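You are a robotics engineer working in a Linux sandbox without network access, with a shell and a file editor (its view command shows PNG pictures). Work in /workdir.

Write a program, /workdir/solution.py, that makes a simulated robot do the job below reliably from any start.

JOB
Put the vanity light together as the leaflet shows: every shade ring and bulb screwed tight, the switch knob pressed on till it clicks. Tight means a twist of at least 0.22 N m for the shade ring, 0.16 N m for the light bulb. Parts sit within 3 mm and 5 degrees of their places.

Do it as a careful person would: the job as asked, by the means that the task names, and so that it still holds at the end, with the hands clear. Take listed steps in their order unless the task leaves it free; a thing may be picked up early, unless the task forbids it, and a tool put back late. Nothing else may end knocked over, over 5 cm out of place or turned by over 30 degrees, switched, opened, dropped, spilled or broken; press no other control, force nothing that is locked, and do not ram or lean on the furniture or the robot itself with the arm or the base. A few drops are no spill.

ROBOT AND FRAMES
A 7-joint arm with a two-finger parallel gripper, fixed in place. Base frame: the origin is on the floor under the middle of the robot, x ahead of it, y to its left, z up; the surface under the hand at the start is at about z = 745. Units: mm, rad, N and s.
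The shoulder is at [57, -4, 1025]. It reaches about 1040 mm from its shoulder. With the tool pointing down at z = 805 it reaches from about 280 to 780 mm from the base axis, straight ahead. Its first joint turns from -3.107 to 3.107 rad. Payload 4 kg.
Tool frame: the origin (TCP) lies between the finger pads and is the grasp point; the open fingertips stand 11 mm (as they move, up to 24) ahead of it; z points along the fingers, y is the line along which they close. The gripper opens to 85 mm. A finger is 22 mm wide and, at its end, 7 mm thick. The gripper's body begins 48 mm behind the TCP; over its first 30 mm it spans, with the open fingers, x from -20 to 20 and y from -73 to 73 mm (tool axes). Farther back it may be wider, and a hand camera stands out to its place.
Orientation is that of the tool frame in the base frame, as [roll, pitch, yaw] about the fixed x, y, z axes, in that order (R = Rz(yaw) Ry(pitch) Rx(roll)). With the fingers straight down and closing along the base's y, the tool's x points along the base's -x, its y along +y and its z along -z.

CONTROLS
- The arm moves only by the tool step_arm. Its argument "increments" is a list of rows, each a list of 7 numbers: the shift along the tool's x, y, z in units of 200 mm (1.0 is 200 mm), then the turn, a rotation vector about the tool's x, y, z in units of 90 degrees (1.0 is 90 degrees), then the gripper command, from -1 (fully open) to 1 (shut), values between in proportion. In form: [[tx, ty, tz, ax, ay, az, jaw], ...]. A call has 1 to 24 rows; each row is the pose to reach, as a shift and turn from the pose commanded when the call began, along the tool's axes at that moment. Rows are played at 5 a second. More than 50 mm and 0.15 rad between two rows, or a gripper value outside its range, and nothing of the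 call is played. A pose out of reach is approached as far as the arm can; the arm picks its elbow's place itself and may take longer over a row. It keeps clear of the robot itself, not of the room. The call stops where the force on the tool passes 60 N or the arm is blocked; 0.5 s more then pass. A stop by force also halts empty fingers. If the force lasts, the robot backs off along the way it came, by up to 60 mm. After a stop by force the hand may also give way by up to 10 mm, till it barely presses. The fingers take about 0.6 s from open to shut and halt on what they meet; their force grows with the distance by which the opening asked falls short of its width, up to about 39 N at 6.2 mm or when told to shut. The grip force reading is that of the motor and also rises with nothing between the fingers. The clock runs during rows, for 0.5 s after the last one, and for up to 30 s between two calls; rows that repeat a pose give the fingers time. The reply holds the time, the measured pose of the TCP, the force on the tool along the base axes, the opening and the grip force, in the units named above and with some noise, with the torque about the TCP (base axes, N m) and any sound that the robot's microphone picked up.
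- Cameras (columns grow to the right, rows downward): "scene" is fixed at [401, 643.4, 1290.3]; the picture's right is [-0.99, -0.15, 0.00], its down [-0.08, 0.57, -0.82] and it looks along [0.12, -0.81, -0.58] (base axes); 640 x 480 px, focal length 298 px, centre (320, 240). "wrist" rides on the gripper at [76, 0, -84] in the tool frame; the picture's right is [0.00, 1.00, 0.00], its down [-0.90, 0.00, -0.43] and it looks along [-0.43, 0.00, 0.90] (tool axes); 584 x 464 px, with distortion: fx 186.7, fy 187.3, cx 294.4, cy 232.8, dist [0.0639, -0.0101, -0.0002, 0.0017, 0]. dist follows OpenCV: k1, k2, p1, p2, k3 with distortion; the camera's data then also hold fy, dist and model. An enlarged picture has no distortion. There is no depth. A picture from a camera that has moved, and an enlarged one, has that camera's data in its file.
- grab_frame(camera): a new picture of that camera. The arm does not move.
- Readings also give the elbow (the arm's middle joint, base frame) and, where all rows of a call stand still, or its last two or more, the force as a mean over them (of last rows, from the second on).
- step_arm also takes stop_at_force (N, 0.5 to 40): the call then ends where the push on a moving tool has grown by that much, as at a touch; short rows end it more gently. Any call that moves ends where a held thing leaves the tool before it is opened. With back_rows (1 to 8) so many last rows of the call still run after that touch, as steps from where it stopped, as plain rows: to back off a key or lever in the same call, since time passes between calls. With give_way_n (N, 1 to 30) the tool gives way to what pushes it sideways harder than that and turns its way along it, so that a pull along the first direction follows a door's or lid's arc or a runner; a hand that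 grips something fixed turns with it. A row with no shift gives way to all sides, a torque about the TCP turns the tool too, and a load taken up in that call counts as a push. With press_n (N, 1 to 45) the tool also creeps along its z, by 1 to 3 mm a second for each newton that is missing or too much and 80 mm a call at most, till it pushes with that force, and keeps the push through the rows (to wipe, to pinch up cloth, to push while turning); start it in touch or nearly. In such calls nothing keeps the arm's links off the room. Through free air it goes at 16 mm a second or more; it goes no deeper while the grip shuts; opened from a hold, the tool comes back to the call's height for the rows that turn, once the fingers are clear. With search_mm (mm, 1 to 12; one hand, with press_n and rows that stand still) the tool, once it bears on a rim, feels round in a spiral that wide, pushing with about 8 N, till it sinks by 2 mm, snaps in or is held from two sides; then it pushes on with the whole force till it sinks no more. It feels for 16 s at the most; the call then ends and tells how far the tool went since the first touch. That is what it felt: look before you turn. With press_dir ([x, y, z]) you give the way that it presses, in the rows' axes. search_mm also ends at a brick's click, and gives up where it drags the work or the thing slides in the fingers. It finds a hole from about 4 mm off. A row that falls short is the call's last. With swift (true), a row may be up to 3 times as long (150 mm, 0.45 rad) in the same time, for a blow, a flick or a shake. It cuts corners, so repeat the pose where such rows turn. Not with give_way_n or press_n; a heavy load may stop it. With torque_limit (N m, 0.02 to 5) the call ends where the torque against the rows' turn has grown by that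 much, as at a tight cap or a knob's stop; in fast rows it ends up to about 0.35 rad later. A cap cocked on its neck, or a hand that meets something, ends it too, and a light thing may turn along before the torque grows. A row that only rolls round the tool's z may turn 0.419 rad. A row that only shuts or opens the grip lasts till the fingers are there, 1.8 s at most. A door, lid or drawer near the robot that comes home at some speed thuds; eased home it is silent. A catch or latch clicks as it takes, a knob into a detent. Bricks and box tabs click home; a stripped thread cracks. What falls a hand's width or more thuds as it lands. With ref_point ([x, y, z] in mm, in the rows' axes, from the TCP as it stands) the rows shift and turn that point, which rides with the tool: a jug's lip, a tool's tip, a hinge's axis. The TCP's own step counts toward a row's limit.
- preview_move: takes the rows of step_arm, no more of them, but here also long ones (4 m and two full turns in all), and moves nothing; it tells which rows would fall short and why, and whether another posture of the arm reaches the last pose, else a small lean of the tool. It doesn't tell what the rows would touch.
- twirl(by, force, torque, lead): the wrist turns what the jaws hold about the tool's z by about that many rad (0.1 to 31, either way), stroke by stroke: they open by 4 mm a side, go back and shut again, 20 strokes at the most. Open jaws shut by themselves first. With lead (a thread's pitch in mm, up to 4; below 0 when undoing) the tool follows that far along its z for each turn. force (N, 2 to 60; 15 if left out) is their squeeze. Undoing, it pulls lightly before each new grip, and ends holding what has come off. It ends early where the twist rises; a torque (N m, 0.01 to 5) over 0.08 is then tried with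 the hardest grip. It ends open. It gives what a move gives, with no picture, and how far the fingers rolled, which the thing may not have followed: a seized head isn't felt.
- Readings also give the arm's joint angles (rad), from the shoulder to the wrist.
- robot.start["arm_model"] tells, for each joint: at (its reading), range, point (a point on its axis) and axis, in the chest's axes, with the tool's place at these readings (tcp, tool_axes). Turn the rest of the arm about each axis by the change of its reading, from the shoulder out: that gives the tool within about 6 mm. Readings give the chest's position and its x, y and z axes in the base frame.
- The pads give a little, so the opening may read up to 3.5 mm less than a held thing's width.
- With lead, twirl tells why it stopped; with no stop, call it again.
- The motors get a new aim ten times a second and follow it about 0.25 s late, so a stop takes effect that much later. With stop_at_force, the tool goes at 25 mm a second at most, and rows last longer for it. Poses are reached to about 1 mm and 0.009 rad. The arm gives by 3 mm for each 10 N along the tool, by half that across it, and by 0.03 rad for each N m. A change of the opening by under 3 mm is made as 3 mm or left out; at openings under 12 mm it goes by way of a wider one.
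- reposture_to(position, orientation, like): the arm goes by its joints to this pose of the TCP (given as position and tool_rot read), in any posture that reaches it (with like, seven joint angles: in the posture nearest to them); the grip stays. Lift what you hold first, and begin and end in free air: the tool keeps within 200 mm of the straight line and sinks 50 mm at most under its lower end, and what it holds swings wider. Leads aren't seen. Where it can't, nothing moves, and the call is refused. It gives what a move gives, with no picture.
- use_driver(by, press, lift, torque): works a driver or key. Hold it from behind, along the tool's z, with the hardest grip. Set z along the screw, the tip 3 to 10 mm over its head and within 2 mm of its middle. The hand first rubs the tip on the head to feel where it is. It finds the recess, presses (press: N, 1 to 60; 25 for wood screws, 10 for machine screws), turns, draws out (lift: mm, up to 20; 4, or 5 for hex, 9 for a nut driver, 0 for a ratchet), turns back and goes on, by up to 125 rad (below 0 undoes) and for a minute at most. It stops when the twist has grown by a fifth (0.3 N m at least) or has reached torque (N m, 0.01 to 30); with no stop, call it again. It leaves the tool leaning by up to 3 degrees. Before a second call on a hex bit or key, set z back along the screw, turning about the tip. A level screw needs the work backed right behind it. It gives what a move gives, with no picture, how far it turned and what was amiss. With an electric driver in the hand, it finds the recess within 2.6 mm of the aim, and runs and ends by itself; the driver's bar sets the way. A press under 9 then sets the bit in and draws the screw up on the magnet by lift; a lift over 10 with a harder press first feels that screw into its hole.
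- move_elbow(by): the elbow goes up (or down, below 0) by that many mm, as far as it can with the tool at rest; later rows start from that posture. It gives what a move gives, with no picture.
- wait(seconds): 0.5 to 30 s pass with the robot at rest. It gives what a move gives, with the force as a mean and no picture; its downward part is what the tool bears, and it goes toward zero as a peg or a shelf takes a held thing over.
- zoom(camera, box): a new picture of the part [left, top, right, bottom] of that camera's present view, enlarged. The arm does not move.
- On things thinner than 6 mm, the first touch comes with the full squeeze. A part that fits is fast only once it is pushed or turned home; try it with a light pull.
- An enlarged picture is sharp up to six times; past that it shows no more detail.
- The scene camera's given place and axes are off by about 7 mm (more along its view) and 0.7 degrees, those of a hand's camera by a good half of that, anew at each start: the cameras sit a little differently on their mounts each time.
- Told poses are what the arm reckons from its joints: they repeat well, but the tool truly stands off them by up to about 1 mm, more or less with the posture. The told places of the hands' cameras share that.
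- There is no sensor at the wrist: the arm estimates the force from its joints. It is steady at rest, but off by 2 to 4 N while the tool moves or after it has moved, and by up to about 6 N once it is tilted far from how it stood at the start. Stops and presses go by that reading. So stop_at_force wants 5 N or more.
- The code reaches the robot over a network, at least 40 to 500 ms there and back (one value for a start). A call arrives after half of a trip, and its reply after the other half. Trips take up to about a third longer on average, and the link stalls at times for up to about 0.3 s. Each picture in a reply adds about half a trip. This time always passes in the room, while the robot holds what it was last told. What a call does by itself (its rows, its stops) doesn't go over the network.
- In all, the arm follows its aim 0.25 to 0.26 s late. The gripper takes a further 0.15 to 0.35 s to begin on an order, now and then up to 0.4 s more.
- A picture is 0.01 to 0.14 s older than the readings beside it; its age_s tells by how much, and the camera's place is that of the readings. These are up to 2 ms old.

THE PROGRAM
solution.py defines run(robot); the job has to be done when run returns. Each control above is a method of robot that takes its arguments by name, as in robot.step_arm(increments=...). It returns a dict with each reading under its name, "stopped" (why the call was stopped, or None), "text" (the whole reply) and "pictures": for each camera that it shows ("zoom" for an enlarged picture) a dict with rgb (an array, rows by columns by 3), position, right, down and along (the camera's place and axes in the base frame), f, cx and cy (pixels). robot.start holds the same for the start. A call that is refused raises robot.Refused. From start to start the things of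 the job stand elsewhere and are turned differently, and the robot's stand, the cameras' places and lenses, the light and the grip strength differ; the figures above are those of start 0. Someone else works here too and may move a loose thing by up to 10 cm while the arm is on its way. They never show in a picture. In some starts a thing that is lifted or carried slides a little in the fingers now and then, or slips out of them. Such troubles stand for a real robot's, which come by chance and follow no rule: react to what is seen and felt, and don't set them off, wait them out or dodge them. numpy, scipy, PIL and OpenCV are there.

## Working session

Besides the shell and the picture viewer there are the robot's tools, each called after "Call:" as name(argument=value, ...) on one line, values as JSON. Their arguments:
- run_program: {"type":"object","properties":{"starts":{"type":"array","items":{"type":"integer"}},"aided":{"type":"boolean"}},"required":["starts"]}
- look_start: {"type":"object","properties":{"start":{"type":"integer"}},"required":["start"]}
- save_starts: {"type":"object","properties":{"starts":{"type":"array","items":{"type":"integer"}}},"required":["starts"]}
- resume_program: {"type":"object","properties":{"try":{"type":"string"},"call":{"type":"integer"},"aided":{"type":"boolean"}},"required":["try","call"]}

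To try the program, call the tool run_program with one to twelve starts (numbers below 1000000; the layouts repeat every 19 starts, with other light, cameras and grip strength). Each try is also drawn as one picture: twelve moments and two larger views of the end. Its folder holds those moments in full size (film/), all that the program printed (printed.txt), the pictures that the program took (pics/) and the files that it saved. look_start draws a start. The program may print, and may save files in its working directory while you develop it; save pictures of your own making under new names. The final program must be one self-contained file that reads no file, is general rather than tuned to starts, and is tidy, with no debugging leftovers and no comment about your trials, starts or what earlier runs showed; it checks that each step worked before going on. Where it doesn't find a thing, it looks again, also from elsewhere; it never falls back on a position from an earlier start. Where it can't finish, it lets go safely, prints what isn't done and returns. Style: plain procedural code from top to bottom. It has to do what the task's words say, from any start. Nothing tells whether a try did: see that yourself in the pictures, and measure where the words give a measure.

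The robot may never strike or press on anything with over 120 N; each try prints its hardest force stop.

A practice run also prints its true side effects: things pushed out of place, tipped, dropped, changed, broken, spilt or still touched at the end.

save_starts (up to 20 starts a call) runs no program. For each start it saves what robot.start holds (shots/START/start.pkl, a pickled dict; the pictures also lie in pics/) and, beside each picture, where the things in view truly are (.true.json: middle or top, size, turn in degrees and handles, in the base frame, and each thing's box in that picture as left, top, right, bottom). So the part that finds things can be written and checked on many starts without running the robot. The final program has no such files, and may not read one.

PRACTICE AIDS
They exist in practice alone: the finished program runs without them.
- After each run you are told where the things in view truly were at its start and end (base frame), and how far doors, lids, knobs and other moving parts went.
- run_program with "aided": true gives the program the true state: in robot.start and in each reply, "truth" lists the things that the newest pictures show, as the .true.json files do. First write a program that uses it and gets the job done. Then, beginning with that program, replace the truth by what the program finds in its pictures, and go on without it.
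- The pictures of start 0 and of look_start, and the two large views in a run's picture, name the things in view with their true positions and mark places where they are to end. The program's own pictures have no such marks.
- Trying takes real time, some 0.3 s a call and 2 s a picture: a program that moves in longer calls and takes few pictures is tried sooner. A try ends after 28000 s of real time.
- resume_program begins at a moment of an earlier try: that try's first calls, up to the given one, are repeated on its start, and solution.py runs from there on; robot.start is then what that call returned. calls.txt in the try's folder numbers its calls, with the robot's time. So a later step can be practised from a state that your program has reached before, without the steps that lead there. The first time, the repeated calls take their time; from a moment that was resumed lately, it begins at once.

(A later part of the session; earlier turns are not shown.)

```bash
cd /workdir; cat dev/p5.py | sed -n 1,330p
```

```text
# ---------------------------------------------------------------- looking round

def loose_parts(kind=None):
    return [part for part in job.parts
            if part.socket is None and not part.lost and part is not job.held and kind in (None, part.kind)]


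def survey():
    """Pictures of the whole table from high up; each survey takes them from other places than the last."""
    sideways, height = ((0, 385), (-16, 340), (-8, 400))[job.surveys % 3]
    job.surveys += 1
    azimuths = radians(np.arange(-50, 83, 33) + sideways)
    if abs(polar(job.tool)[0] - azimuths[-1]) < abs(polar(job.tool)[0] - azimuths[0]):
        azimuths = azimuths[::-1]
    stations = [from_polar(azimuth, radius, job.table + height, 0, -lean)
                for azimuth in azimuths for radius, lean in ((380, 0.0), (480, 0.65))]
    job.opening = OPEN
    reposture(stations[0])
    pictures = []
    for station in stations:
        follow([station])
        pictures.append(take_picture([146, 20, 438, 252]))
    return pictures


def elsewhere(reach):
    """A level offset that changes with each trouble, so that a second look is taken from another place."""
    return reach * min(job.troubles, 1) * np.array([np.cos(2.4 * job.troubles), np.sin(2.4 * job.troubles), 0])


def overlook(place, points):
    """Take the hand high over a place, untwisted and with the elbow up, and picture these points."""
    place = shift(*elsewhere(40)) @ place
    azimuth, radius = polar(frame(place[:3, 3], DOWN[:3, :3]))[:2]
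    stand_off = np.clip(radius - 60, 380, 600)
    pose = from_polar(azimuth, stand_off, job.table + 270, 0, -np.clip((radius - stand_off - 30) / 330, 0, 0.8))
    job.opening = OPEN
    way = way_to(pose)
    if way is None:
        go_clear()
        reposture(shift(z=60) @ pose)
    follow(way or [pose])
    if abs(job.joints[2]) > 0.35:
        note(job.robot.move_elbow(by=200))
        follow([pose])
    return picture_of(points, 45)


def look_round(thing):
    """A picture from above of the table round a thing."""
    return overlook(thing.pose, circle(130, job.table + 20, 50)[:, :3] + thing.pose[:3, 3] * [1, 1, 0])


def sight_socket(index, picture, reach):
    """The socket's mouth in a close picture, or None."""
    seeds = scan('mouth', [socket_pose(index)], grid(reach, reach, 1.5), [picture], 1.5, 3, 2) + [socket_pose(index)]
    pose, score = max((fit('mouth', seed, [picture], LEVEL) for seed in seeds), key=lambda f: f[1])
    return pose if score > 0.5 else None


def sight_stem(picture, expected):
    found = scan('stem', [expected], grid(6, 6, 1), [picture], 1.0, 3, 2)
    return max((fit('stem', pose, [picture], (2, 2, 0.5, 0.001, 0.001, 0.001), reaches=(1.5, 0.8)) for pose in found),
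               key=lambda f: f[1], default=(expected, 0.0))


def study_bar(sightings):
    """Look closely at the sockets, to place bar and camera exactly and to tell the end with the stem."""
    nearest = min(range(3), key=lambda index: norm(socket_pose(index)[:2, 3] - job.shoulder[:2]))
    stations = [(index, 0.45, 0.0) for index in (0, 2)] + [(nearest, 0.0, twist) for twist in (-2.1, 0.0, 2.1)]
    ends, close = {}, []
    for index, lean, twist in stations:
        socket = socket_pose(index)
        azimuth, radius, height = polar(socket @ DOWN)[:3]
        travel(within_reach(from_polar(azimuth, radius, height, 0, -lean, twist) @ shift(-20, 0, -110)))
        picture = picture_of(placed(socket, surface('mouth')), 22)
        pose = sight_socket(index, picture, 24)
        if pose is not None:
            close.append(sighting(index, picture, pose))
        if lean:
            ends[index] = picture_of(placed(job.bar @ shift((index - 1) * STEM_ALONG, 0, STEM_TOP), surface('stem')), 20)
    if len(close) < 5:
        raise RuntimeError('the sockets cannot be made out')
    calibrate(sightings + close, 4.0)
    scores = {index: sight_stem(picture, job.bar @ shift((index - 1) * STEM_ALONG, 0, STEM_TOP))[1]
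              for index, picture in ends.items()}
    log('stem', scores, job.table, job.mount[:3, 3])
    if max(scores.values()) < 0.35:
        raise RuntimeError('the switch stem cannot be made out')
    if scores[0] > scores[2]:
        job.bar = job.bar @ turn(z=pi)


def take_stock(pictures):
    """Bring the places of the leaflet, the holder and the loose parts up to date."""
    leaflet = find_leaflet(pictures)
    job.leaflet = job.leaflet if leaflet is None else leaflet
    for thing in [job.holder] + loose_parts():
        thing.lost = thing.lost or not confirm(thing, pictures)
    for kind in ('holder', 'shade', 'ring', 'bulb', 'knob'):
        lost = sorted((thing for thing in job.parts + [job.holder] if thing.lost and thing.kind == kind),
                      key=lambda thing: not thing.fell)
        for thing, pose in zip(lost, search(lost[0], pictures, job.bar, (650, 400), len(lost)) if lost else []):
            thing.pose, thing.lost = pose, False
    points = obstacles()
    feet = points[points[:, 2] < job.table + 25, :2]
    job.table_top = ConvexHull(feet).equations
    job.area = ConvexHull(np.vstack([feet, job.shoulder[:2] + grid(250, 250, 250)[:, :2]])).equations
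    log('stock', [(thing.kind, None if thing.lost else thing.pose[:2, 3].round()) for thing in job.parts + [job.holder]])


def get_bearings():
    """Find the bar, learn where the camera sits, and find the other things."""
    pictures = survey()
    job.mount, job.table = frame(CAMERA_PLACE, CAMERA_AXES), TABLE_GUESS
    bar, sightings = find_bar(pictures)
    if bar is None:
        raise RuntimeError('the lamp bar cannot be found')
    job.bar = bar
    calibrate(sightings, 0.3)
    job.leaflet = find_leaflet(pictures)
    if job.leaflet is None and job.surveys < 3:
        raise RuntimeError('the leaflet cannot be found')
    study_bar(sightings)
    take_stock(pictures)
    job.oriented = True


def look_again():
    """Look over the whole table anew."""
    go_clear()
    pictures = survey()
    if not track_bar(pictures):
        bar = find_bar(pictures)[0]
        if bar is None:
            raise RuntimeError('the lamp bar cannot be found')
        move_bar(bar if angle_between(bar, job.bar) < pi / 2 else bar @ turn(z=pi))
        track_bar(pictures)
    take_stock(pictures)


def check_surroundings(picture):
    """Keep track of the loose things under the camera: someone may have moved one."""
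    for thing in [job.holder] * (not job.holder.lost) + loose_parts():
        in_sight = in_view(picture, project(picture, placed(thing.pose, surface(thing.kind)))).mean() > 0.95
        if in_sight and apart(thing.pose, camera(picture)) < 200 and not confirm(thing, [picture]):
            relocate(thing, [picture], 120)


def check_bar():
    """See from above that the bar is where it was."""
    picture = overlook(job.bar, placed(job.bar, rectangle(SOCKET_SPACING + 20, 40, SOCKET_TOP)))
    if not track_bar([picture]):
        look_again()


def check_part(part, trusted=True):
    """See from above that a loose part is where it was, or where it has got to."""
    picture = look_round(part)
    check_surroundings(picture)
    if not (trusted and confirm(part, [picture])) and not relocate(part, [picture], 130):
        part.lost = True
        raise RuntimeError(f'a {part.kind} is not where it was')


# ---------------------------------------------------------------- handling the parts

def hole_is_up(knob, picture):
    """Tell whether a standing knob shows its dark hole rather than its smooth dome."""
    pose = settle('knob', frame(knob.pose[:3, 3]) @ turn(x=pi), [picture])[0]
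    middle, face = (tone([picture], placed(pose, np.vstack([circle(r, -11, 1)[:, :3] for r in radii])), np.ones(3), 20)[0]
                    for radii in ((1.5, 2.5, 3.6), (6, 7)))
    return middle < 0.75 * face


def pick_up(part, goal, rise):
    """Take a part in a way that suits its goal. Gives the tool's pose planned for the goal, or None if there is no way."""
    about = PARTS[part.kind]
    for _ in range(4):
        set_fingers(about.opening)
        plan = choose_transfer(part, goal, rise)
        if plan is None:
            return None
        way, hold, shut, planned, place = plan
        log('plan', part.kind, 'pick', polar(planned), 'place', polar(place), 'hold', np.degrees(rotation_vector(hold @ DOWN)).round(), norm(hold[:3, 3]))
        follow(way)
        before = part.pose
        picture = picture_of(placed(part.pose, surface(part.kind)), 22)
        if part.kind == 'knob' and stance(before) == (UPRIGHT if hole_is_up(part, picture) else INVERTED):
            part.pose = before @ turn(x=pi)
            raise RuntimeError('the knob stands the other way up')
        if not confirm(part, [picture]):
            part.tried.append(hold)
            job.doubted.append(before)
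            check_part(part, sum(apart(before, other) < 25 for other in job.doubted) < 2)
            continue
        pick = min(spun(part.kind, part.pose, hold), key=lambda pose: angle_between(pose, planned))
        if distance(before, part.pose) < 3 and angle_between(pick, planned) < 0.1:
            break
    else:
        raise RuntimeError(f'the {part.kind} does not stay put')
    part.tried.append(hold)
    follow([pick @ shift(z=-60)], stride=10)
    if feel_way(pick @ shift(z=-30)) > 5 or feel_way(pick) > 2.5:
        raise RuntimeError(f'the fingers met something on their way to the {part.kind}')
    job.hold, job.taken_at = inv(job.tool) @ pick @ inv(shut), job.tool
    set_fingers(0.0)
    width = np.ptp(surface(part.kind)[:, 2]) if abs(hold[2, 1]) > 0.9 else about.width
    if abs(job.gap - width) > min(2.3, 0.5 * width):
        raise RuntimeError(f'the fingers did not close on the {part.kind} (gap {job.gap})')
    job.held, part.searches = part, 0
    follow([shift(z=25) @ job.tool], stride=8)
    return place


def fit_hold(kind, picture):
    """The held part's pose and how sure that is. It slides downward most readily, and a bulb also swivels."""
    expected, axes = picture.tool @ job.hold, picture.tool[:3, :3]
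    slides = grid(12, 14, 2)[:, [0, 2, 1]] @ axes.T

    def best_fit(seeds):
        if kind == 'bulb':
            seeds = [seed @ turn(*swivel) for seed in seeds for swivel in grid(1, 1, 1) * radians(5)]
        return max((fit(kind, pose, [picture], HOLD_SLACK[kind], axes) for pose in seeds), default=(expected, 0.0),
                   key=lambda f: f[1] - 0.04 * apart(f[0], expected) - 0.01 * distance(f[0], expected)
                   - min(angle_between(f[0], expected), 0.25))

    near = best_fit([shift(z=-slide) @ expected for slide in (0, 3, 6)] + scan(kind, [expected], slides, [picture], 2.0, 3, 3))
    if kind != 'bulb' or near[1] > 0.55:
        return near
    swung = [frame(expected[:3, 3], axes) @ turn(y=lean) @ DOWN for lean in radians(np.arange(-5, 101, 5))]
    return max(near, best_fit(scan(kind, swung, slides, [picture], 2.0, 3, 3)), key=lambda f: f[1])


def measure_hold():
    """See how the part now lies in the fingers."""
    kind = job.held.kind
    picture = picture_of(placed(job.tool @ job.hold, surface(kind)), 10)
    pose, score = fit_hold(kind, picture)
    log('hold', kind, score, (inv(picture.tool) @ pose - job.hold)[:3, 3], np.degrees(rotation_vector(inv(picture.tool) @ pose @ inv(job.hold))), dbg=(picture, kind, pose))
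    if score < 0.4:
        raise RuntimeError(f'the {kind} cannot be made out in the fingers')
    job.hold = inv(picture.tool) @ pose


def measure_place(kind, index):
    """Look at the socket or stem that comes next, and correct the bar's pose by it."""
    expected = stem_pose() if kind == 'knob' else socket_pose(index)
    picture = picture_of(placed(expected, surface('stem' if kind == 'knob' else 'mouth')), 14, load_in_hand())
    if kind == 'knob':
        pose, score = sight_stem(picture, expected)
        pose = pose if score > 0.3 else None
    else:
        pose = sight_socket(index, picture, 10)
    log('place', dbg=(picture, 'stem' if kind == 'knob' else 'mouth', expected)) if pose is None else None
    if pose is None:
        raise RuntimeError(f'the place for the {kind} cannot be made out')
    eye = camera(picture)[:3, 3]
    ray = pose[:3, 3] - eye
    change = eye + ray * (expected[2, 3] - eye[2]) / ray[2] - expected[:3, 3]
    log('place', kind, change, pose[2, 3] - expected[2, 3], dbg=(picture, 'stem' if kind == 'knob' else 'mouth', pose))
    move_bar(shift(*change) @ job.bar)


def take_aim(index, near):
    """Look at the held part and at its place on the lamp, from elsewhere if need be."""
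    kind = job.held.kind
    target, radius = (stem_pose(), 11) if kind == 'knob' else (socket_pose(index), 21)
    for retry in range(3):
        viewpoint(shift(*elsewhere(15 * retry)) @ near, target, radius)
        if attempt(measure_hold) and attempt(measure_place, kind, index):
            return
    raise RuntimeError(f'the {kind} cannot be aimed')


def placing_pose(goal, rise, planned):
    """The tool's pose that puts the held part at the goal, as like the planned one as may be."""
    poses = spun(job.held.kind, goal, inv(job.hold))
    biases = np.array([3 * angle_between(pose, planned) for pose in poses])
    best = best_poses(poses, rise, obstacles(), PARTS[job.held.kind].opening, 1, biases)
    if not best:
        raise RuntimeError(f'the {job.held.kind} cannot be placed as it is held')
    return best[0][1]


def withdraw():
    follow([job.tool @ shift(z=-30), within_reach(job.tool @ shift(z=-55))], stride=10)


def let_go():
    part, job.held = job.held, None
    part.pose = job.tool @ job.hold
    set_fingers(PARTS[part.kind].opening)
    withdraw()


def put_on(index, place):
    """Set the held part on its socket or stem. Where it catches on the rim, lift it and try beside."""
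    part, about = job.held, PARTS[job.held.kind]
    tries = np.vstack([np.zeros(3), circle(1.5, 0, 1)[:, :3], circle(3.0, 0, 1.5)[:, :3]])
    for count in (5, len(tries)):
        take_aim(index, shift(z=about.rise + 12) @ place)
        place = placing_pose(place_pose(part.kind, index, about.set_at), about.rise, place)
        travel(shift(z=about.rise) @ place)
        height = 0.0
        for offset in tries[:count]:
            aim = shift(*offset) @ place
            follow([shift(z=max(height + 5, about.rise - 3)) @ aim], stride=10)
            feel_way(shift(z=-7) @ aim, about.push)
            height = job.tool[2, 3] - place[2, 3]
            log('put on', part.kind, job.tool[:3, 3] - place[:3, 3])
            if part.kind == 'ring' and height < -4.5:
                job.hold = job.hold @ turn(x=pi)
                follow([shift(z=about.rise) @ aim], stride=10)
                raise RuntimeError('the ring meets no thread, so it is upside down')
            if height < about.leeway:
                part.socket = index
                return let_go()
            follow([shift(z=max(5, about.rise - 3 - height)) @ job.tool], stride=10)
        follow([shift(z=about.rise) @ place], stride=10)
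    raise RuntimeError(f'the {part.kind} does not go on')


def lay_down(place):
    """Lower the held part till it rests, with the tool at about this pose, and let go."""
    travel(shift(z=25) @ place)
    feel_way(shift(z=-5) @ place, force=6)
    let_go()
```

```bash
cd /workdir; cat dev/p5.py | sed -n 330,650p
```

```text
    let_go()


def mounted_shades():
    return [('shade', place_pose('shade', index, PARTS['shade'].home)) for index in range(3)]


def free_places(part, shun):
    """Places on free table for laying a part down, roomy and near ones first, and none close to the shunned parts."""
    spots = placed(job.bar, grid(600, 380, 20))[:, :2]
    inside = -(spots @ job.table_top[:, :2].T + job.table_top[:, 2]).max(axis=1)
    spots, inside = spots[inside > 25], inside[inside > 25]
    points = obstacles([part], mounted_shades())[::3, :2]
    room = np.minimum([norm(points - spot, axis=1).min() for spot in spots], np.minimum(2 * inside, 130))
    merits = room - 0.12 * np.abs(norm(spots - job.shoulder[:2], axis=1) - 530) - 0.1 * norm(spots - part.pose[:2, 3], axis=1)
    for other in shun:
        merits[norm(spots - other.pose[:2, 3], axis=1) < 220] = -np.inf
    places = []
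    while len(places) < 10 and np.isfinite(merits).any():
        places.append(spots[merits.argmax()])
        merits[norm(spots - places[-1], axis=1) < 50] = -np.inf
    return places


def handy_poses(part, place, posture):
    """The poses on a place of the table that leave a part room; a lying one has its top end toward the robot's side."""
    azimuth = np.arctan2(*(place - job.shoulder[:2])[::-1])
    yaws = (pi + 0.7, pi - 0.7, pi + 1.4, pi - 1.4, pi) if posture == LYING else (0,)
    poses = [shift(*place) @ resting(part.kind, azimuth + yaw, posture) for yaw in yaws]
    others = KDTree(obstacles([part])[:, :2])
    return [pose for pose in poses if others.query(placed(pose, surface(part.kind))[:, :2])[0].min() > 10]


def ease(part, pose, goal):
    """The cost of taking a part from a pose to a goal, once the parts before it are on the lamp."""
    shaded = part.kind in ('ring', 'bulb')
    points = obstacles([part] + (loose_parts('shade') + loose_parts('knob')) * shaded, mounted_shades() * shaded)
    there = SimpleNamespace(kind=part.kind, pose=pose, tried=[])
    options = transfers(there, goal, PARTS[part.kind].rise, points, points)
    return options[0][0] if options else np.inf


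def move_aside(part, shun=()):
    """Lay a part where it is easy to take, a toppled one a quarter turn nearer to upright. Tells whether there was a way."""
    kind, now = part.kind, stance(part.pose)
    postures = [LYING] if kind == 'bulb' else [[UPRIGHT], [UPRIGHT, LYING, INVERTED], [LYING, INVERTED]][now]
    for posture, place in product(postures, free_places(part, shun)):
        toppled = kind != 'bulb' and posture != UPRIGHT
        onward = handy_poses(part, place, posture - 1) if toppled else [place_pose(kind, 1, PARTS[kind].set_at)]
        for goal in handy_poses(part, place, posture):
            if transfers(part, goal, 25) and any(ease(part, goal, further) < HARD + 6 * toppled for further in onward):
                tool = pick_up(part, goal, 25)
                if tool is not None:
                    log('move aside', part.kind, part.pose[:3, 3], goal[:3, 3], now, posture)
                    part.tried = []
                    lay_down(tool)
                    return True
    return False


def make_room(part):
    """Move a loose neighbour that hinders the hand away from a part."""
    def gap_to(other):
        return norm(placed(other.pose, surface(other.kind))[:, :2] - part.pose[:2, 3], axis=1).min() - 40 * (other.kind == 'shade')

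    for other in sorted((other for other in loose_parts() if other is not part and gap_to(other) < 80), key=gap_to):
        check_part(other)
        if move_aside(other, [part]):
            return
    raise RuntimeError(f'found no way to take the {part.kind}')


def boxed_in():
    """A ring or bulb that the shades would box in, or None."""
    for part in loose_parts('ring') + loose_parts('bulb'):
        lamp = place_pose(part.kind, 1, PARTS[part.kind].set_at)
        if part.moves < 4 and off_plate(placed(inv(job.bar), part.pose[:3, 3])) < 110 and ease(part, part.pose, lamp) > HARD:
            return part
    return None


def bring(kind):
    """Take a loose part of this kind and set it on a free place of the lamp, or else somewhere handier."""
    about = PARTS[kind]
    check_bar()
    choices = []
    for part in loose_parts(kind):
        index = min(set(range(about.count)) - set(on_lamp(kind)), key=lambda index: apart(part.pose, socket_pose(index)))
        options = transfers(part, place_pose(kind, index, about.set_at), about.rise)
        choices.append((options[0][0] if options else np.inf, part, index))
    if not choices:
        return
    cost, part, index = min(choices, key=lambda choice: min(choice[0], 2 * HARD) + choice[1].turns_taken)
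    log('bring', kind, [(round(c[0], 1), c[1].pose[:2, 3].round(), c[2]) for c in choices])
    part.turns_taken += 1
    check_part(part)
    toppled = kind != 'bulb' and stance(part.pose) != UPRIGHT
    direct = not toppled and (cost < HARD or kind == 'shade' or part.turns_taken % 2 == 0)
    place = pick_up(part, place_pose(kind, index, about.set_at), about.rise) if direct else None
    if place is not None:
        put_on(index, place)
    elif not move_aside(part):
        make_room(part)


# ---------------------------------------------------------------- finishing each part

def fit_seat(model, home, picture):
    """The pose of a part that sits at its home or somewhat higher, and how sure that is."""
    offsets = np.vstack([grid(4, 4, 2) + [0, 0, z] for z in range(-2, 22, 2)])
    yaws = np.arange(-6, 6) * pi / 36 if model == 'shade' else [0]
    seeds = scan(model, [home @ turn(z=yaw) for yaw in yaws], offsets, [picture], 2.0, 3, 4)
    seeds += [shift(z=height) @ home for height in range(0, 13, 3)]
    fits = [fit(model, pose, [picture], (0.7, 0.7, 4, 0.02, 0.02, 0.1)) for pose in seeds]
    return max(fits, key=lambda f: f[1] - 0.04 * apart(f[0], home))


def inspect(part, index):
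    """Look for a part on this place of the lamp. Gives its pose there, in the frame of its home, or None."""
    home = place_pose(part.kind, index, PARTS[part.kind].home)
    model = {'bulb': 'globe', 'ring': 'mounted ring'}.get(part.kind, part.kind)
    twist = np.clip(polar(job.tool)[5], -1.5, 1.5)
    near = pointing_down(placed(home, [0, 0, surface(part.kind)[:, 2].max() + 45]) + elsewhere(15), twist)
    viewpoint(near, home, 50 if part.kind == 'shade' else 28)
    picture = picture_of(placed(home, surface(model)), 18)
    pose, score = fit_seat(model, home, picture)
    log('inspect', part.kind, round(score, 2), (inv(home) @ pose)[:3, 3], np.degrees(rotation_vector(inv(home) @ pose)), dbg=(picture, model, pose))
    if score < SURE[model] or apart(pose, home) > 4 or not right_colour(model, pose, [picture]):
        return None
    part.pose = pose
    return inv(home) @ pose


def press_home():
    """Press the knob down with the shut fingertips till it clicks."""
    top = placed(place_pose('knob', 0, PARTS['knob'].set_at), [0, 0, 11 + fingertip(0)])
    twist = polar(job.tool)[5]
    travel(pointing_down(top + [0, 0, 25], twist))
    set_fingers(0.0)
    feel_way(pointing_down(top + [0, 0, 1], twist))
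    for force in (20, 32, 45):
        if not job.clicked:
            play([job.tool] * 10, press_n=force, press_dir=(-job.tool[2, :3]).tolist())
            log('press', force, job.tool[:3, 3] - top, job.clicked)
    follow([pointing_down(top + [0, 0, 30], twist)], stride=10)
    set_fingers(OPEN)
    if not job.clicked:
        raise RuntimeError('the knob did not click')


def square_up(part, error):
    """Turn a shade on its socket till its corners lie along the bar."""
    about = PARTS['shade']
    set_fingers(about.opening)
    poses = [pose for cost, hold, _ in holds('shade') if cost < 0.6 for pose in spun('shade', part.pose, hold)]
    for _, pick in best_poses(poses, 0, obstacles(), about.opening, 1):
        travel(backed_off(pick), [pick])
        if feel_way(pick @ shift(z=-30)) < 5 and feel_way(pick) < 2.5:
            set_fingers(0.0)
            follow([part.pose @ turn(z=-error) @ inv(part.pose) @ job.tool], stride=4)
            set_fingers(about.opening)
        withdraw()


def final_twist(opening):
    """Turn the part between the fingers on in small steps, only forward. Tells whether it held a tight twist thrice."""
    follow([job.tool @ turn(z=min(job.joints[6] + 1.5, 0))])
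    set_fingers(0.0)
    twists = []
    while len(twists) < 12 and sum(twist > TIGHT for twist in twists) < 3:
        twists.append(-job.tool[:3, 2] @ play([job.tool @ turn(z=0.06)] * 3)['torque'])
    set_fingers(opening)
    log('twists', np.array(twists))
    return sum(twist > TIGHT for twist in twists) == 3


def screw_tight(part):
    """Run a ring or bulb down its thread, and tighten it. One that binds too soon is undone again."""
    about = PARTS[part.kind]
    grip = part.pose[:3, 3] + [0, 0, about.turn_at]
    set_fingers(about.opening + 6)
    twist = np.clip(polar(job.tool)[5], -1.5, 1.5)
    travel(pointing_down(grip + [0, 0, 50], twist))
    if feel_way(pointing_down(grip + [0, 0, 25], twist)) > 4 or feel_way(pointing_down(grip, twist)) > 2.5:
        raise RuntimeError(f'the fingers met something on their way to the {part.kind}')
    tight = False
    for _ in range(6):
        reply = note(job.robot.twirl(by=14, force=20, torque=TIGHT, lead=about.pitch))
        part.screwed += reply['fingers rolled']
        log('twirl', reply['fingers rolled'], reply['stopped'], job.tool[:3, 3] - grip, job.gap)
        tight = (reply['stopped'] or part.screwed > THREAD_TURNS * 2 * pi) and final_twist(about.opening + 10)
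        if tight:
            break
    if tight and part.screwed < (THREAD_TURNS - 1) * 2 * pi:
        note(job.robot.twirl(by=-part.screwed - 2, force=20, lead=-about.pitch))
        tight, part.screwed = False, 0.0
    set_fingers(about.opening + 10)
    follow([pointing_down(job.tool[:3, 3] + [0, 0, rise], polar(job.tool)[5]) for rise in (25, 50)], stride=10)
    if not tight:
        raise RuntimeError(f'the {part.kind} does not run down its thread to a tight seat')


def finish(part):
    """Make a part that was set on the lamp fast, and see that it is home."""
    seat = inspect(part, part.socket)
    if seat is None:
        check_bar()
        seat = inspect(part, part.socket)
    if seat is None:
        if not (part.screwed or part.kind == 'knob' and job.clicked):
            part.socket, part.lost, part.fell = None, True, True
        raise RuntimeError(f'the {part.kind} did not stay on the lamp')
    if part.kind == 'knob':
        press_home()
    elif part.kind != 'shade':
        screw_tight(part)
    elif abs(heading(seat)) > radians(2.5):
        square_up(part, heading(seat))
    else:
        part.done = seat[2, 3] < 3
    if not part.done:
        seat = inspect(part, part.socket)
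        part.done = seat is not None and abs(seat[2, 3]) < 4.5 and (part.kind != 'shade' or abs(heading(seat)) < radians(3.5))
    if not part.done:
        check_bar()
        raise RuntimeError(f'the {part.kind} is not home')


# ---------------------------------------------------------------- the job

def retrieve(part):
    """Find a part that fell or went astray: on a place of the lamp, near where it was, or anywhere."""
    part.searches += 1
    if part.fell and part.searches == 1:
        for index in set(range(PARTS[part.kind].count)) - set(on_lamp(part.kind)):
            if apart(part.pose, place_pose(part.kind, index, 0)) < 30 and inspect(part, index) is not None:
                part.socket, part.lost = index, False
                return
        if relocate(part, [look_round(part)], 160):
            return
    look_again()


def get_hand_free():
    """After a trouble: put a held part back where it came from, or draw the empty hand out."""
    if job.held is not None:
        lay_down(job.taken_at)
    elif job.tool[2, 3] < job.table + 160:
        set_fingers(min(max(job.opening, job.gap + 10, 20), OPEN))
        withdraw()


def next_step():
    """Take the next step toward the finished lamp, in the leaflet's order."""
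    kind = next(part.kind for part in job.parts if not part.done)
    waiting = [part for part in job.parts if part.socket is not None and not part.done]
    lost = [part for part in job.parts if part.lost and (part.searches < 2 or part.kind == kind and not loose_parts(kind))]
    if not job.oriented:
        return get_bearings()
    if waiting:
        return finish(waiting[0])
    if lost:
        return retrieve(lost[0])
    part = boxed_in() if kind == 'shade' else None
    if part is None:
        return bring(kind)
    part.moves += 1
    check_part(part)
    if not move_aside(part):
        make_room(part)


def attempt(action, *arguments):
    """Tell whether an action went through."""
    try:
        action(*arguments)
        return True
    except (RuntimeError, job.robot.Refused) as trouble:
        print(f'Trouble: {trouble}.')
        job.troubles += 1
        return False


def let_go_here():
    """Lower a held part straight down onto whatever is there, and let go."""
    while job.held is not None and job.tool[2, 3] > job.table and feel_way(shift(z=-40) @ job.tool, force=6) < 5:
        pass
    if job.held is not None:
        let_go()


def new_thing(kind):
    return SimpleNamespace(kind=kind, pose=None, lost=True, fell=False, socket=None, done=False,
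                           tried=[], turns_taken=0, moves=0, searches=0, screwed=0.0)


def run(robot):
    start = robot.start
    vars(job).update(robot=robot, held=None, hold=None, opening=OPEN, clicked=False, oriented=False,
                     surveys=0, troubles=0, doubted=[], bar=None, leaflet=None, holder=new_thing('holder'), table=TABLE_GUESS,
                     parts=[new_thing(kind) for kind, about in PARTS.items() for _ in range(about.count)],
                     mount=frame(CAMERA_PLACE, CAMERA_AXES),
                     shoulder=np.add(start['chest position'], [*start['arm_model']['point'][0][:2], 0]))
    note(start)
    idle_steps = 0
    while not all(part.done for part in job.parts) and idle_steps < 20 and max(part.searches for part in job.parts) < 5:
        done = sum(part.done for part in job.parts)
        if not attempt(next_step):
            attempt(get_hand_free) or attempt(get_hand_free) or attempt(let_go_here)
        idle_steps = idle_steps + 1 if done == sum(part.done for part in job.parts) else 0
        if job.held is not None:
            break
    if job.oriented:
        attempt(go_clear)
    undone = [part.kind for part in job.parts if not part.done]
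    print('Not done: ' + ', '.join(undone) + '.' if undone else 'The vanity light is assembled.')
```

```bash
cd /workdir; cat dev/p4.py dev/p1.py
```

```text
# ---------------------------------------------------------------- planning

HARD = 6.0


def obstacles(without=(), extra=()):
    things = [(thing.kind, thing.pose) for thing in job.parts + [job.holder]
              if not thing.lost and not any(thing is other for other in [job.held, *without])]
    things += [('bar', job.bar), ('leaflet', job.leaflet), *extra]
    return np.vstack([placed(pose, surface(kind)) for kind, pose in things if pose is not None])


def box_clearance(pose, boxes, points):
    """The least distance, up to 30, from these boxes to the points and to the table."""
    over_table = placed(pose, corners(boxes))[..., 2].min() - job.table
    local = (points - pose[:3, 3]) @ pose[:3, :3]
    local = local[((local > boxes[:, 0].min(axis=0) - 30) & (local < boxes[:, 1].max(axis=0) + 30)).all(axis=1), None]
    outside = np.maximum(np.maximum(boxes[:, 0] - local, local - boxes[:, 1]), 0)
    return min(over_table, np.sqrt((outside ** 2).sum(axis=2).min(initial=900.0)))


def clearance(tool, points, gap, load=None):
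    """Room left round the hand, and round its load: (kind, pose in the tool frame)."""
    room = box_clearance(tool, hand_boxes(round(gap)), points)
    return room if load is None else min(room, box_clearance(tool @ load[1], part_boxes(load[0]), points))


def routes(start, end, points, gap, load=None, roll=None):
    """Ways from start to end that keep clear of everything, the more direct and lower ones first."""
    def clear(poses, room):
        return all(clearance(pose, points, gap, load) >= room for pose in poses)

    leaving, arriving = (min(clearance(pose, points, gap, load), 8) for pose in (start, end))
    if arriving < 1:
        return
    near = distance(start, end) < 130 and angle_between(start, end) < 0.6
    if near and clear(in_steps([start, end], 10), max(min(leaving, arriving) - 2, 0.5)):
        yield [end]
    first, last = polar(start), polar(end)
    first[5] += 0 if roll is None else wrapped(first[5] - roll) + roll - first[5]
    turns = [0, -2 * pi * np.sign(last[5] - first[5])] if abs(last[5] - first[5]) > 2.5 else [0]
    lowest = max(min(first[2], last[2]), job.table + 130 * (load is None))
    for extra, inward, upright in product(turns, (0, 120), (False, True)):
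        for height in np.arange(lowest, job.table + 440, 20):
            mixes = np.linspace(first, last + [0, 0, 0, 0, 0, extra], 7)
            mixes[:, 2] = np.maximum(mixes[:, 2], height)
            mixes[1:-1, 1] -= inward
            mixes[2:-2, 3:5] *= not upright
            level = [within_reach(from_polar(*mix)) for mix in mixes]
            if clear(level, 18) and clear(in_steps(level, 25, 0.2), 18):
                if (clear(in_steps([start, level[0]], 10), leaving - 3)
                        and clear(in_steps([level[-1], end], 10), max(arriving - 3, 0.5))):
                    yield level + [end]
                break


def load_in_hand():
    return None if job.held is None else (job.held.kind, job.hold)


def way_to(pose, onward=()):
    """A clear way to the pose that the arm can follow, and go on from through further poses; or None."""
    ways = routes(job.tool, pose, obstacles(), job.gap, load_in_hand(), job.joints[6])
    return next((way for way in ways if can_follow([*way, *onward])), None)


def go_clear():
    """Raise the hand well over everything, drawn in toward the robot."""
    azimuth, radius, height, _, _, twist = polar(job.tool)
    high = from_polar(azimuth, np.clip(radius, 380, 500), max(height, job.table + 300), twist=np.clip(twist, -2, 2))
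    way = way_to(high)
    if way is None:
        follow([within_reach(shift(z=max(job.table + 300 - height, 0)) @ job.tool)])
        reposture(high)
    else:
        follow(way)


def unwind(pose):
    """Go high up and, by the joints, into the posture that suits this pose."""
    go_clear()
    azimuth, radius, _, lean_x, lean_y, twist = polar(pose)
    for share in (1.0, 0.7, 0.4, 0.0):
        high = within_reach(from_polar(azimuth, np.clip(radius, 380, 560), job.table + 330, share * lean_x, share * lean_y, twist))
        if abs(joint_angles(high)[5]) < 1.95:
            break
    reposture(high)


def travel(pose, onward=()):
    way = way_to(pose, onward)
    if way is None:
        unwind(pose)
        way = way_to(pose, onward)
    if way is None:
        raise RuntimeError('no clear way for the arm')
    follow(way)


def strain(pose):
    """How awkward a pose is for the arm (inf: out of reach, or outside the area known to be free)."""
    span = norm(wrist(pose))
    outside = job.area[:, :2] @ (wrist(pose) + job.shoulder)[:2] + job.area[:, 2]
    if not 258 < span < 730 or pose[2, 2] > -0.3 or outside.max() > 130:
        return np.inf
    swivel, flex, roll = joint_angles(pose)[4:]
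    if abs(flex) > 1.95 or abs(roll) > 2.85:
        return np.inf
    return ((max(span - 700, 295 - span, 0) / 35) ** 2 + (roll / 2.7) ** 4 + (swivel / 2.0) ** 4 + 0.5 * (flex < 0)
            + 0.5 * (abs(flex) < 0.25) * abs(swivel) + (tilt(pose) / 0.8) ** 2 + max(outside.max(), 0) / 100)


def best_poses(poses, rise, points, gap, count, biases=0):
    """The easiest of these poses for the open hand to come to and go from, each with its cost."""
    boxes = hand_boxes(round(gap)).copy()
    boxes[:, 0, 2] -= 50
    extremes = corners(hand_boxes(round(gap))).reshape(-1, 3)
    costs = biases + np.array([strain(pose) if (extremes @ pose[2, :3]).min() + pose[2, 3] > job.table + 3 else np.inf
                               for pose in poses])
    found = []
    for index in np.argsort(costs)[:np.isfinite(costs).sum()]:
        pose = poses[index]
        if len(found) >= count and costs[index] > sorted(f[0] for f in found)[count - 1]:
            break
        if all(250 < norm(wrist(other)) < 733 for other in (pose @ shift(z=-30), shift(z=rise) @ pose)):
            room = box_clearance(pose, boxes, points)
            if room > 2:
                found.append((costs[index] + (max(8 - room, 0) / 4) ** 2, pose))
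    return sorted(found, key=lambda f: f[0])[:count]


def shade_hold(lean, flip, skew):
    """The tool on a shade's wall: leaning along the wall, and skewed from it toward the outside."""
    wall = shift(0, 65.5, 60) @ turn(x=radians(-20))
    return wall @ shift(-6 * round(lean), 0, -18) @ turn(x=-skew) @ turn(y=lean) @ DOWN @ turn(z=flip) @ shift(z=-10)


@lru_cache(maxsize=None)
def holds(kind):
    """The ways to hold a part: (cost, the tool's pose in the part's frame before the fingers shut, and after)."""
    if kind == 'shade':
        return [(abs(lean) + 3 * skew + 0.8 * (skew > 0), shade_hold(lean, flip, skew), shade_hold(lean, flip, 0))
                for lean in radians([0, 15, -15, 30, -30]) for flip in (0, pi) for skew in radians([0, 12, 22])]
    if kind == 'bulb':
        # Leaning below 0, the globe hides the bulb's base from the camera.
        # Shallow holds clear the holder's top, but leave the globe little room to slide.
        ways = [(4.0 * (lean < 0) + 2 * abs(skew) + risk, turn(y=lean) @ turn(x=skew) @ DOWN @ shift(z=-depth))
                for lean in radians([0, *range(9, 85, 10), *range(-29, -85, -10)])
                for skew in radians([0, 16, -16]) for depth, risk in ((5, 0.0), (9, 1.0), (14.5, 3.5))]
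        ways += [(depth - 12, turn(z=roll) @ turn(y=lean) @ DOWN @ shift(z=-depth))
                 for lean in radians([78, -78]) for roll in radians([0, 5, 10]) for depth in (17, 19, 20.7)]
    else:
        height, depth = {'knob': (7, 11), 'ring': (7, 12.5)}[kind]
        ways = [(1.5 * abs(lean), shift(z=height) @ turn(y=lean) @ DOWN @ shift(z=-depth))
                for lean in radians([0, 5, -5, 12, -12, 20, -20, 30, -30, 45, -45, 60, -60])]
        # A slanting hold from either end gives the part a quarter turn on the table.
        height, depth = {'knob': (1, 24), 'ring': (5, 14)}[kind]
        ways += [(3.0, turn(x=end) @ shift(z=height) @ turn(y=lean) @ DOWN @ shift(z=-depth))
                 for lean in radians([33, -33, 45, -45, 57, -57]) for end in (0, pi)]
        # A square hold, by the sides or by the ends, shifts it as it lies.
        by_ends = {'knob': 17, 'ring': 31}[kind]
        ways += [(cost, turn(y=pi / 2) @ turn(z=twist + flip) @ DOWN @ shift(z=-depth))
                 for cost, twist, depth in ((3.0, 0, 17), (4.0, pi / 2, by_ends)) for flip in (0, pi)]
    return [(cost, hold, hold) for cost, hold in ways]


def spun(kind, pose, hold):
    """The tool's poses for one hold on a part, for all turns of the part that look alike."""
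    count = 6 if kind == 'shade' else 24
    return [pose @ turn(z=2 * pi * k / count) @ hold for k in range(count)]


def transfers(part, goal, rise, now=None, then=None):
    """(cost, hold, hold once shut, tool pose to take the part, tool pose to put it at the goal), cheapest first."""
    now = obstacles() if now is None else now
    then = obstacles([part]) if then is None else then
    opening, options = PARTS[part.kind].opening, []
    for cost, hold, shut in holds(part.kind):
        cost += sum(1.5 for tried in part.tried if angle_between(hold, tried) < 0.3)
        picks = best_poses(spun(part.kind, part.pose, hold), 25, now, opening, 2)
        places = best_poses(spun(part.kind, goal, shut), rise, then, opening, 3) if picks else []
        options += [(cost + a + b + 0.1 * abs(polar(pick)[5] - polar(place)[5]), hold, shut, pick, place)
                    for (a, pick), (b, place) in product(picks, places)]
    return sorted(options, key=lambda option: option[0])


def backed_off(pick):
    return within_reach(pick @ shift(z=-85))


def choose_transfer(part, goal, rise):
    """The cheapest transfer whose whole way the arm can follow: (way there, hold, shut, pick, place), or None."""
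    approaches = {}
    for _, hold, shut, pick, place in transfers(part, goal, rise)[:60]:
        load, lifted = (part.kind, inv(shut)), shift(z=25) @ pick
        if id(pick) not in approaches:
            approaches[id(pick)] = way_to(backed_off(pick), [pick, lifted])
        there = approaches[id(pick)]
        if there is not None:
            for carry in routes(lifted, shift(z=rise) @ place, obstacles([part]), PARTS[part.kind].width, load):
                if can_follow(there + [pick, lifted] + carry + [place]):
                    return there, hold, shut, pick, place
    return None


def hiding_points(kind):
    """The points of a held part that block the view; a shade's glass does not."""
    return surface(kind)[surface(kind)[:, 2] < 5] if kind == 'shade' else surface(kind)


def viewpoint(near, target, radius):
    """Go to a pose close to near from which the camera looks down on a level circle, past the fingers and their load."""
    probe = SimpleNamespace(tool=np.eye(4), f=187.0, centre=np.array([294.0, 233.0]), clear=np.zeros((464, 584), np.uint8))
    probe.clear[50:330, 70:-70] = 1
    hide_hand(probe, job.gap, load_in_hand())
    rim, points = placed(target, circle(radius, 0, 6)[:, :3]), obstacles()
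    offsets = [offset + [0, 0, z] for offset in grid(90, 90, 15) for z in range(0, 106, 15)]
    poses = (shift(*offset) @ near for offset in sorted(offsets, key=lambda offset: norm(offset * [1, 1, 1.5])))
    views = (pose for pose in poses
             if (pose @ job.mount)[2, 3] - target[2, 3] > 0.6 * apart(pose @ job.mount, target)
             and in_view(probe, project(probe, placed(inv(pose), rim))).all()
             and 262 < norm(wrist(pose)) < 728 and clearance(pose, points, job.gap, load_in_hand()) > 12)
    for count, pose in zip(range(10), views):
        if count == 4:
            unwind(pose)
        way = way_to(pose)
        if way is not None:
            return follow(way)
    raise RuntimeError('found no place to look from')


# ---------------------------------------------------------------- moving the arm

def note(reply):
    """Keep the readings of a reply."""
    job.tool = frame(reply['position'], Rotation.from_euler('xyz', reply['tool_rot']).as_matrix())
    job.gap, job.joints = reply['finger_gap'], reply['joint angles']
    job.clicked = job.clicked or 'snap' in str(reply.get('heard'))
    return reply


def rows_to(poses):
    steps = [inv(job.tool) @ pose for pose in poses]
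    return [[*map(float, step[:3, 3] / 200), *map(float, rotation_vector(step) / (pi / 2)), 1 - 2 * job.opening / OPEN]
            for step in steps]


def in_steps(poses, stride, swing=0.12):
    """The poses on straight lines through these, after the first, at most a stride apart."""
    steps = []
    for start, end in zip(poses, poses[1:]):
        way, rotation = end[:3, 3] - start[:3, 3], rotation_vector(inv(start) @ end)
        count = int(max(norm(way) / stride, norm(rotation) / swing)) + 1
        steps += [shift(*way * k / count) @ start @ turn(*rotation * k / count) for k in range(1, count + 1)]
    return steps


def play(poses, **options):
    """Go through these poses in one call, and see that what is held is still there."""
    reply = note(job.robot.step_arm(increments=rows_to(poses), **options))
    part = job.held
    if part is not None and 'left the tool' in str(reply['stopped']):
        note(job.robot.wait(seconds=1.5))
    if part is not None and job.gap < PARTS[part.kind].width / 2:
        job.held, part.pose, part.lost, part.fell = None, job.tool @ job.hold, True, True
        raise RuntimeError(f'the {part.kind} slipped out of the fingers')
    return reply


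def follow(poses, stride=35.0):
    """Move through free air along these poses, and come to rest."""
    steps = in_steps([job.tool] + poses, stride) + poses[-1:] * 2
    for first in range(0, len(steps), 22):
        rows = steps[first:first + 22]
        stopped = play(rows)['stopped']
        if not stopped and (4 < distance(job.tool, rows[-1]) < 30 or 0.02 < angle_between(job.tool, rows[-1]) < 0.1):
            stopped = play(in_steps([job.tool, rows[-1]], stride) + rows[-1:])['stopped']
        if stopped or distance(job.tool, rows[-1]) > 8 or angle_between(job.tool, rows[-1]) > 0.03:
            raise RuntimeError(f'the arm did not get where it should ({stopped})')


def feel_way(pose, force=8.0):
    """Move straight to the pose, but stop at a touch. Tells how far short the tool ended."""
    play(in_steps([job.tool, pose], max(2.0, distance(job.tool, pose) / 22)), stop_at_force=force)
    return distance(job.tool, pose)


def set_fingers(opening):
    job.opening = opening
    play([job.tool] * 4)


def can_follow(poses):
    try:
        return 'would fall short' not in job.robot.preview_move(increments=rows_to(poses))
    except job.robot.Refused:
        return False


def polar(pose):
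    """A tool pose as azimuth and radius from the shoulder, height, lean (two values) and twist."""
    x, y = pose[:2, 3] - job.shoulder[:2]
    azimuth = np.arctan2(y, x)
    local = turn(z=-azimuth) @ pose @ DOWN
    lean = unit(np.array([-local[1, 2], local[0, 2]])) * np.arccos(np.clip(local[2, 2], -1, 1))
    return np.array([azimuth, np.hypot(x, y), pose[2, 3], *lean, heading(turn(*-lean) @ local)])


def from_polar(azimuth, radius, height, lean_x=0.0, lean_y=0.0, twist=0.0):
    return (shift(*job.shoulder[:2]) @ turn(z=azimuth) @ shift(radius, 0, height)
            @ turn(lean_x, lean_y) @ turn(z=twist) @ DOWN)


def wrist(pose):
    """The wrist's place as seen from the shoulder."""
    return pose[:3, 3] - HAND_LENGTH * pose[:3, 2] - job.shoulder


def joint_angles(pose):
    """The seven joint angles for a pose within reach, with the elbow up and the wrist not flipped."""
    x, y, z = wrist(pose)
    span = min(norm((x, y, z)), UPPER_ARM + FOREARM - 0.1)
    base = np.arctan2(y, x)
    lift = np.arctan2(np.hypot(x, y), z) - np.arccos((UPPER_ARM ** 2 + span ** 2 - FOREARM ** 2) / (2 * UPPER_ARM * span))
    bend = np.arccos((span ** 2 - UPPER_ARM ** 2 - FOREARM ** 2) / (2 * UPPER_ARM * FOREARM))
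    hand = turn(y=-lift - bend) @ turn(z=-base) @ pose
    swivel, flex = np.arctan2(hand[1, 2], hand[0, 2]), np.arccos(np.clip(hand[2, 2], -1, 1))
    roll = np.arctan2(hand[2, 1], hand[2, 0])
    if abs(swivel) > 2.2:
        swivel, flex, roll = wrapped(swivel + pi), -flex, wrapped(roll + pi)
    return np.array([base, lift, 0.0, bend, -swivel, flex, roll])


def within_reach(pose):
    """The pose, moved toward or away from the robot as far as the arm needs."""
    x, y, z = wrist(pose)
    level = np.hypot(x, y)
    allowed = np.clip(level, np.sqrt(max(275 ** 2 - z ** 2, 150 ** 2)), np.sqrt(max(726 ** 2 - z ** 2, 150 ** 2)))
    return shift(*np.array([x, y]) * (allowed / level - 1)) @ pose


def pointing_down(point, twist=0.0):
    """The tool at the point, as nearly upright as the arm's reach allows."""
    azimuth, radius, height = polar(frame(point, DOWN[:3, :3]))[:3]
    poses = (from_polar(azimuth, radius, height, 0, -lean, twist) for lean in radians(np.arange(0, 60, 0.25)))
    return next(pose for pose in poses if norm(wrist(pose)) < 731)


def reposture(pose, halvings=2):
    """Go by the joints to a pose high in free air, and end with the elbow up. A way that is refused is split in two."""
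    try:
        note(job.robot.reposture_to(position=pose[:3, 3].tolist(), like=joint_angles(pose).tolist(),
                                    orientation=Rotation.from_matrix(pose[:3, :3]).as_euler('xyz').tolist()))
    except job.robot.Refused:
        if halvings == 0:
            raise
        reposture(within_reach(from_polar(*(polar(job.tool) + polar(pose)) / 2)), halvings - 1)
        reposture(pose, halvings - 1)
    follow([pose])
```

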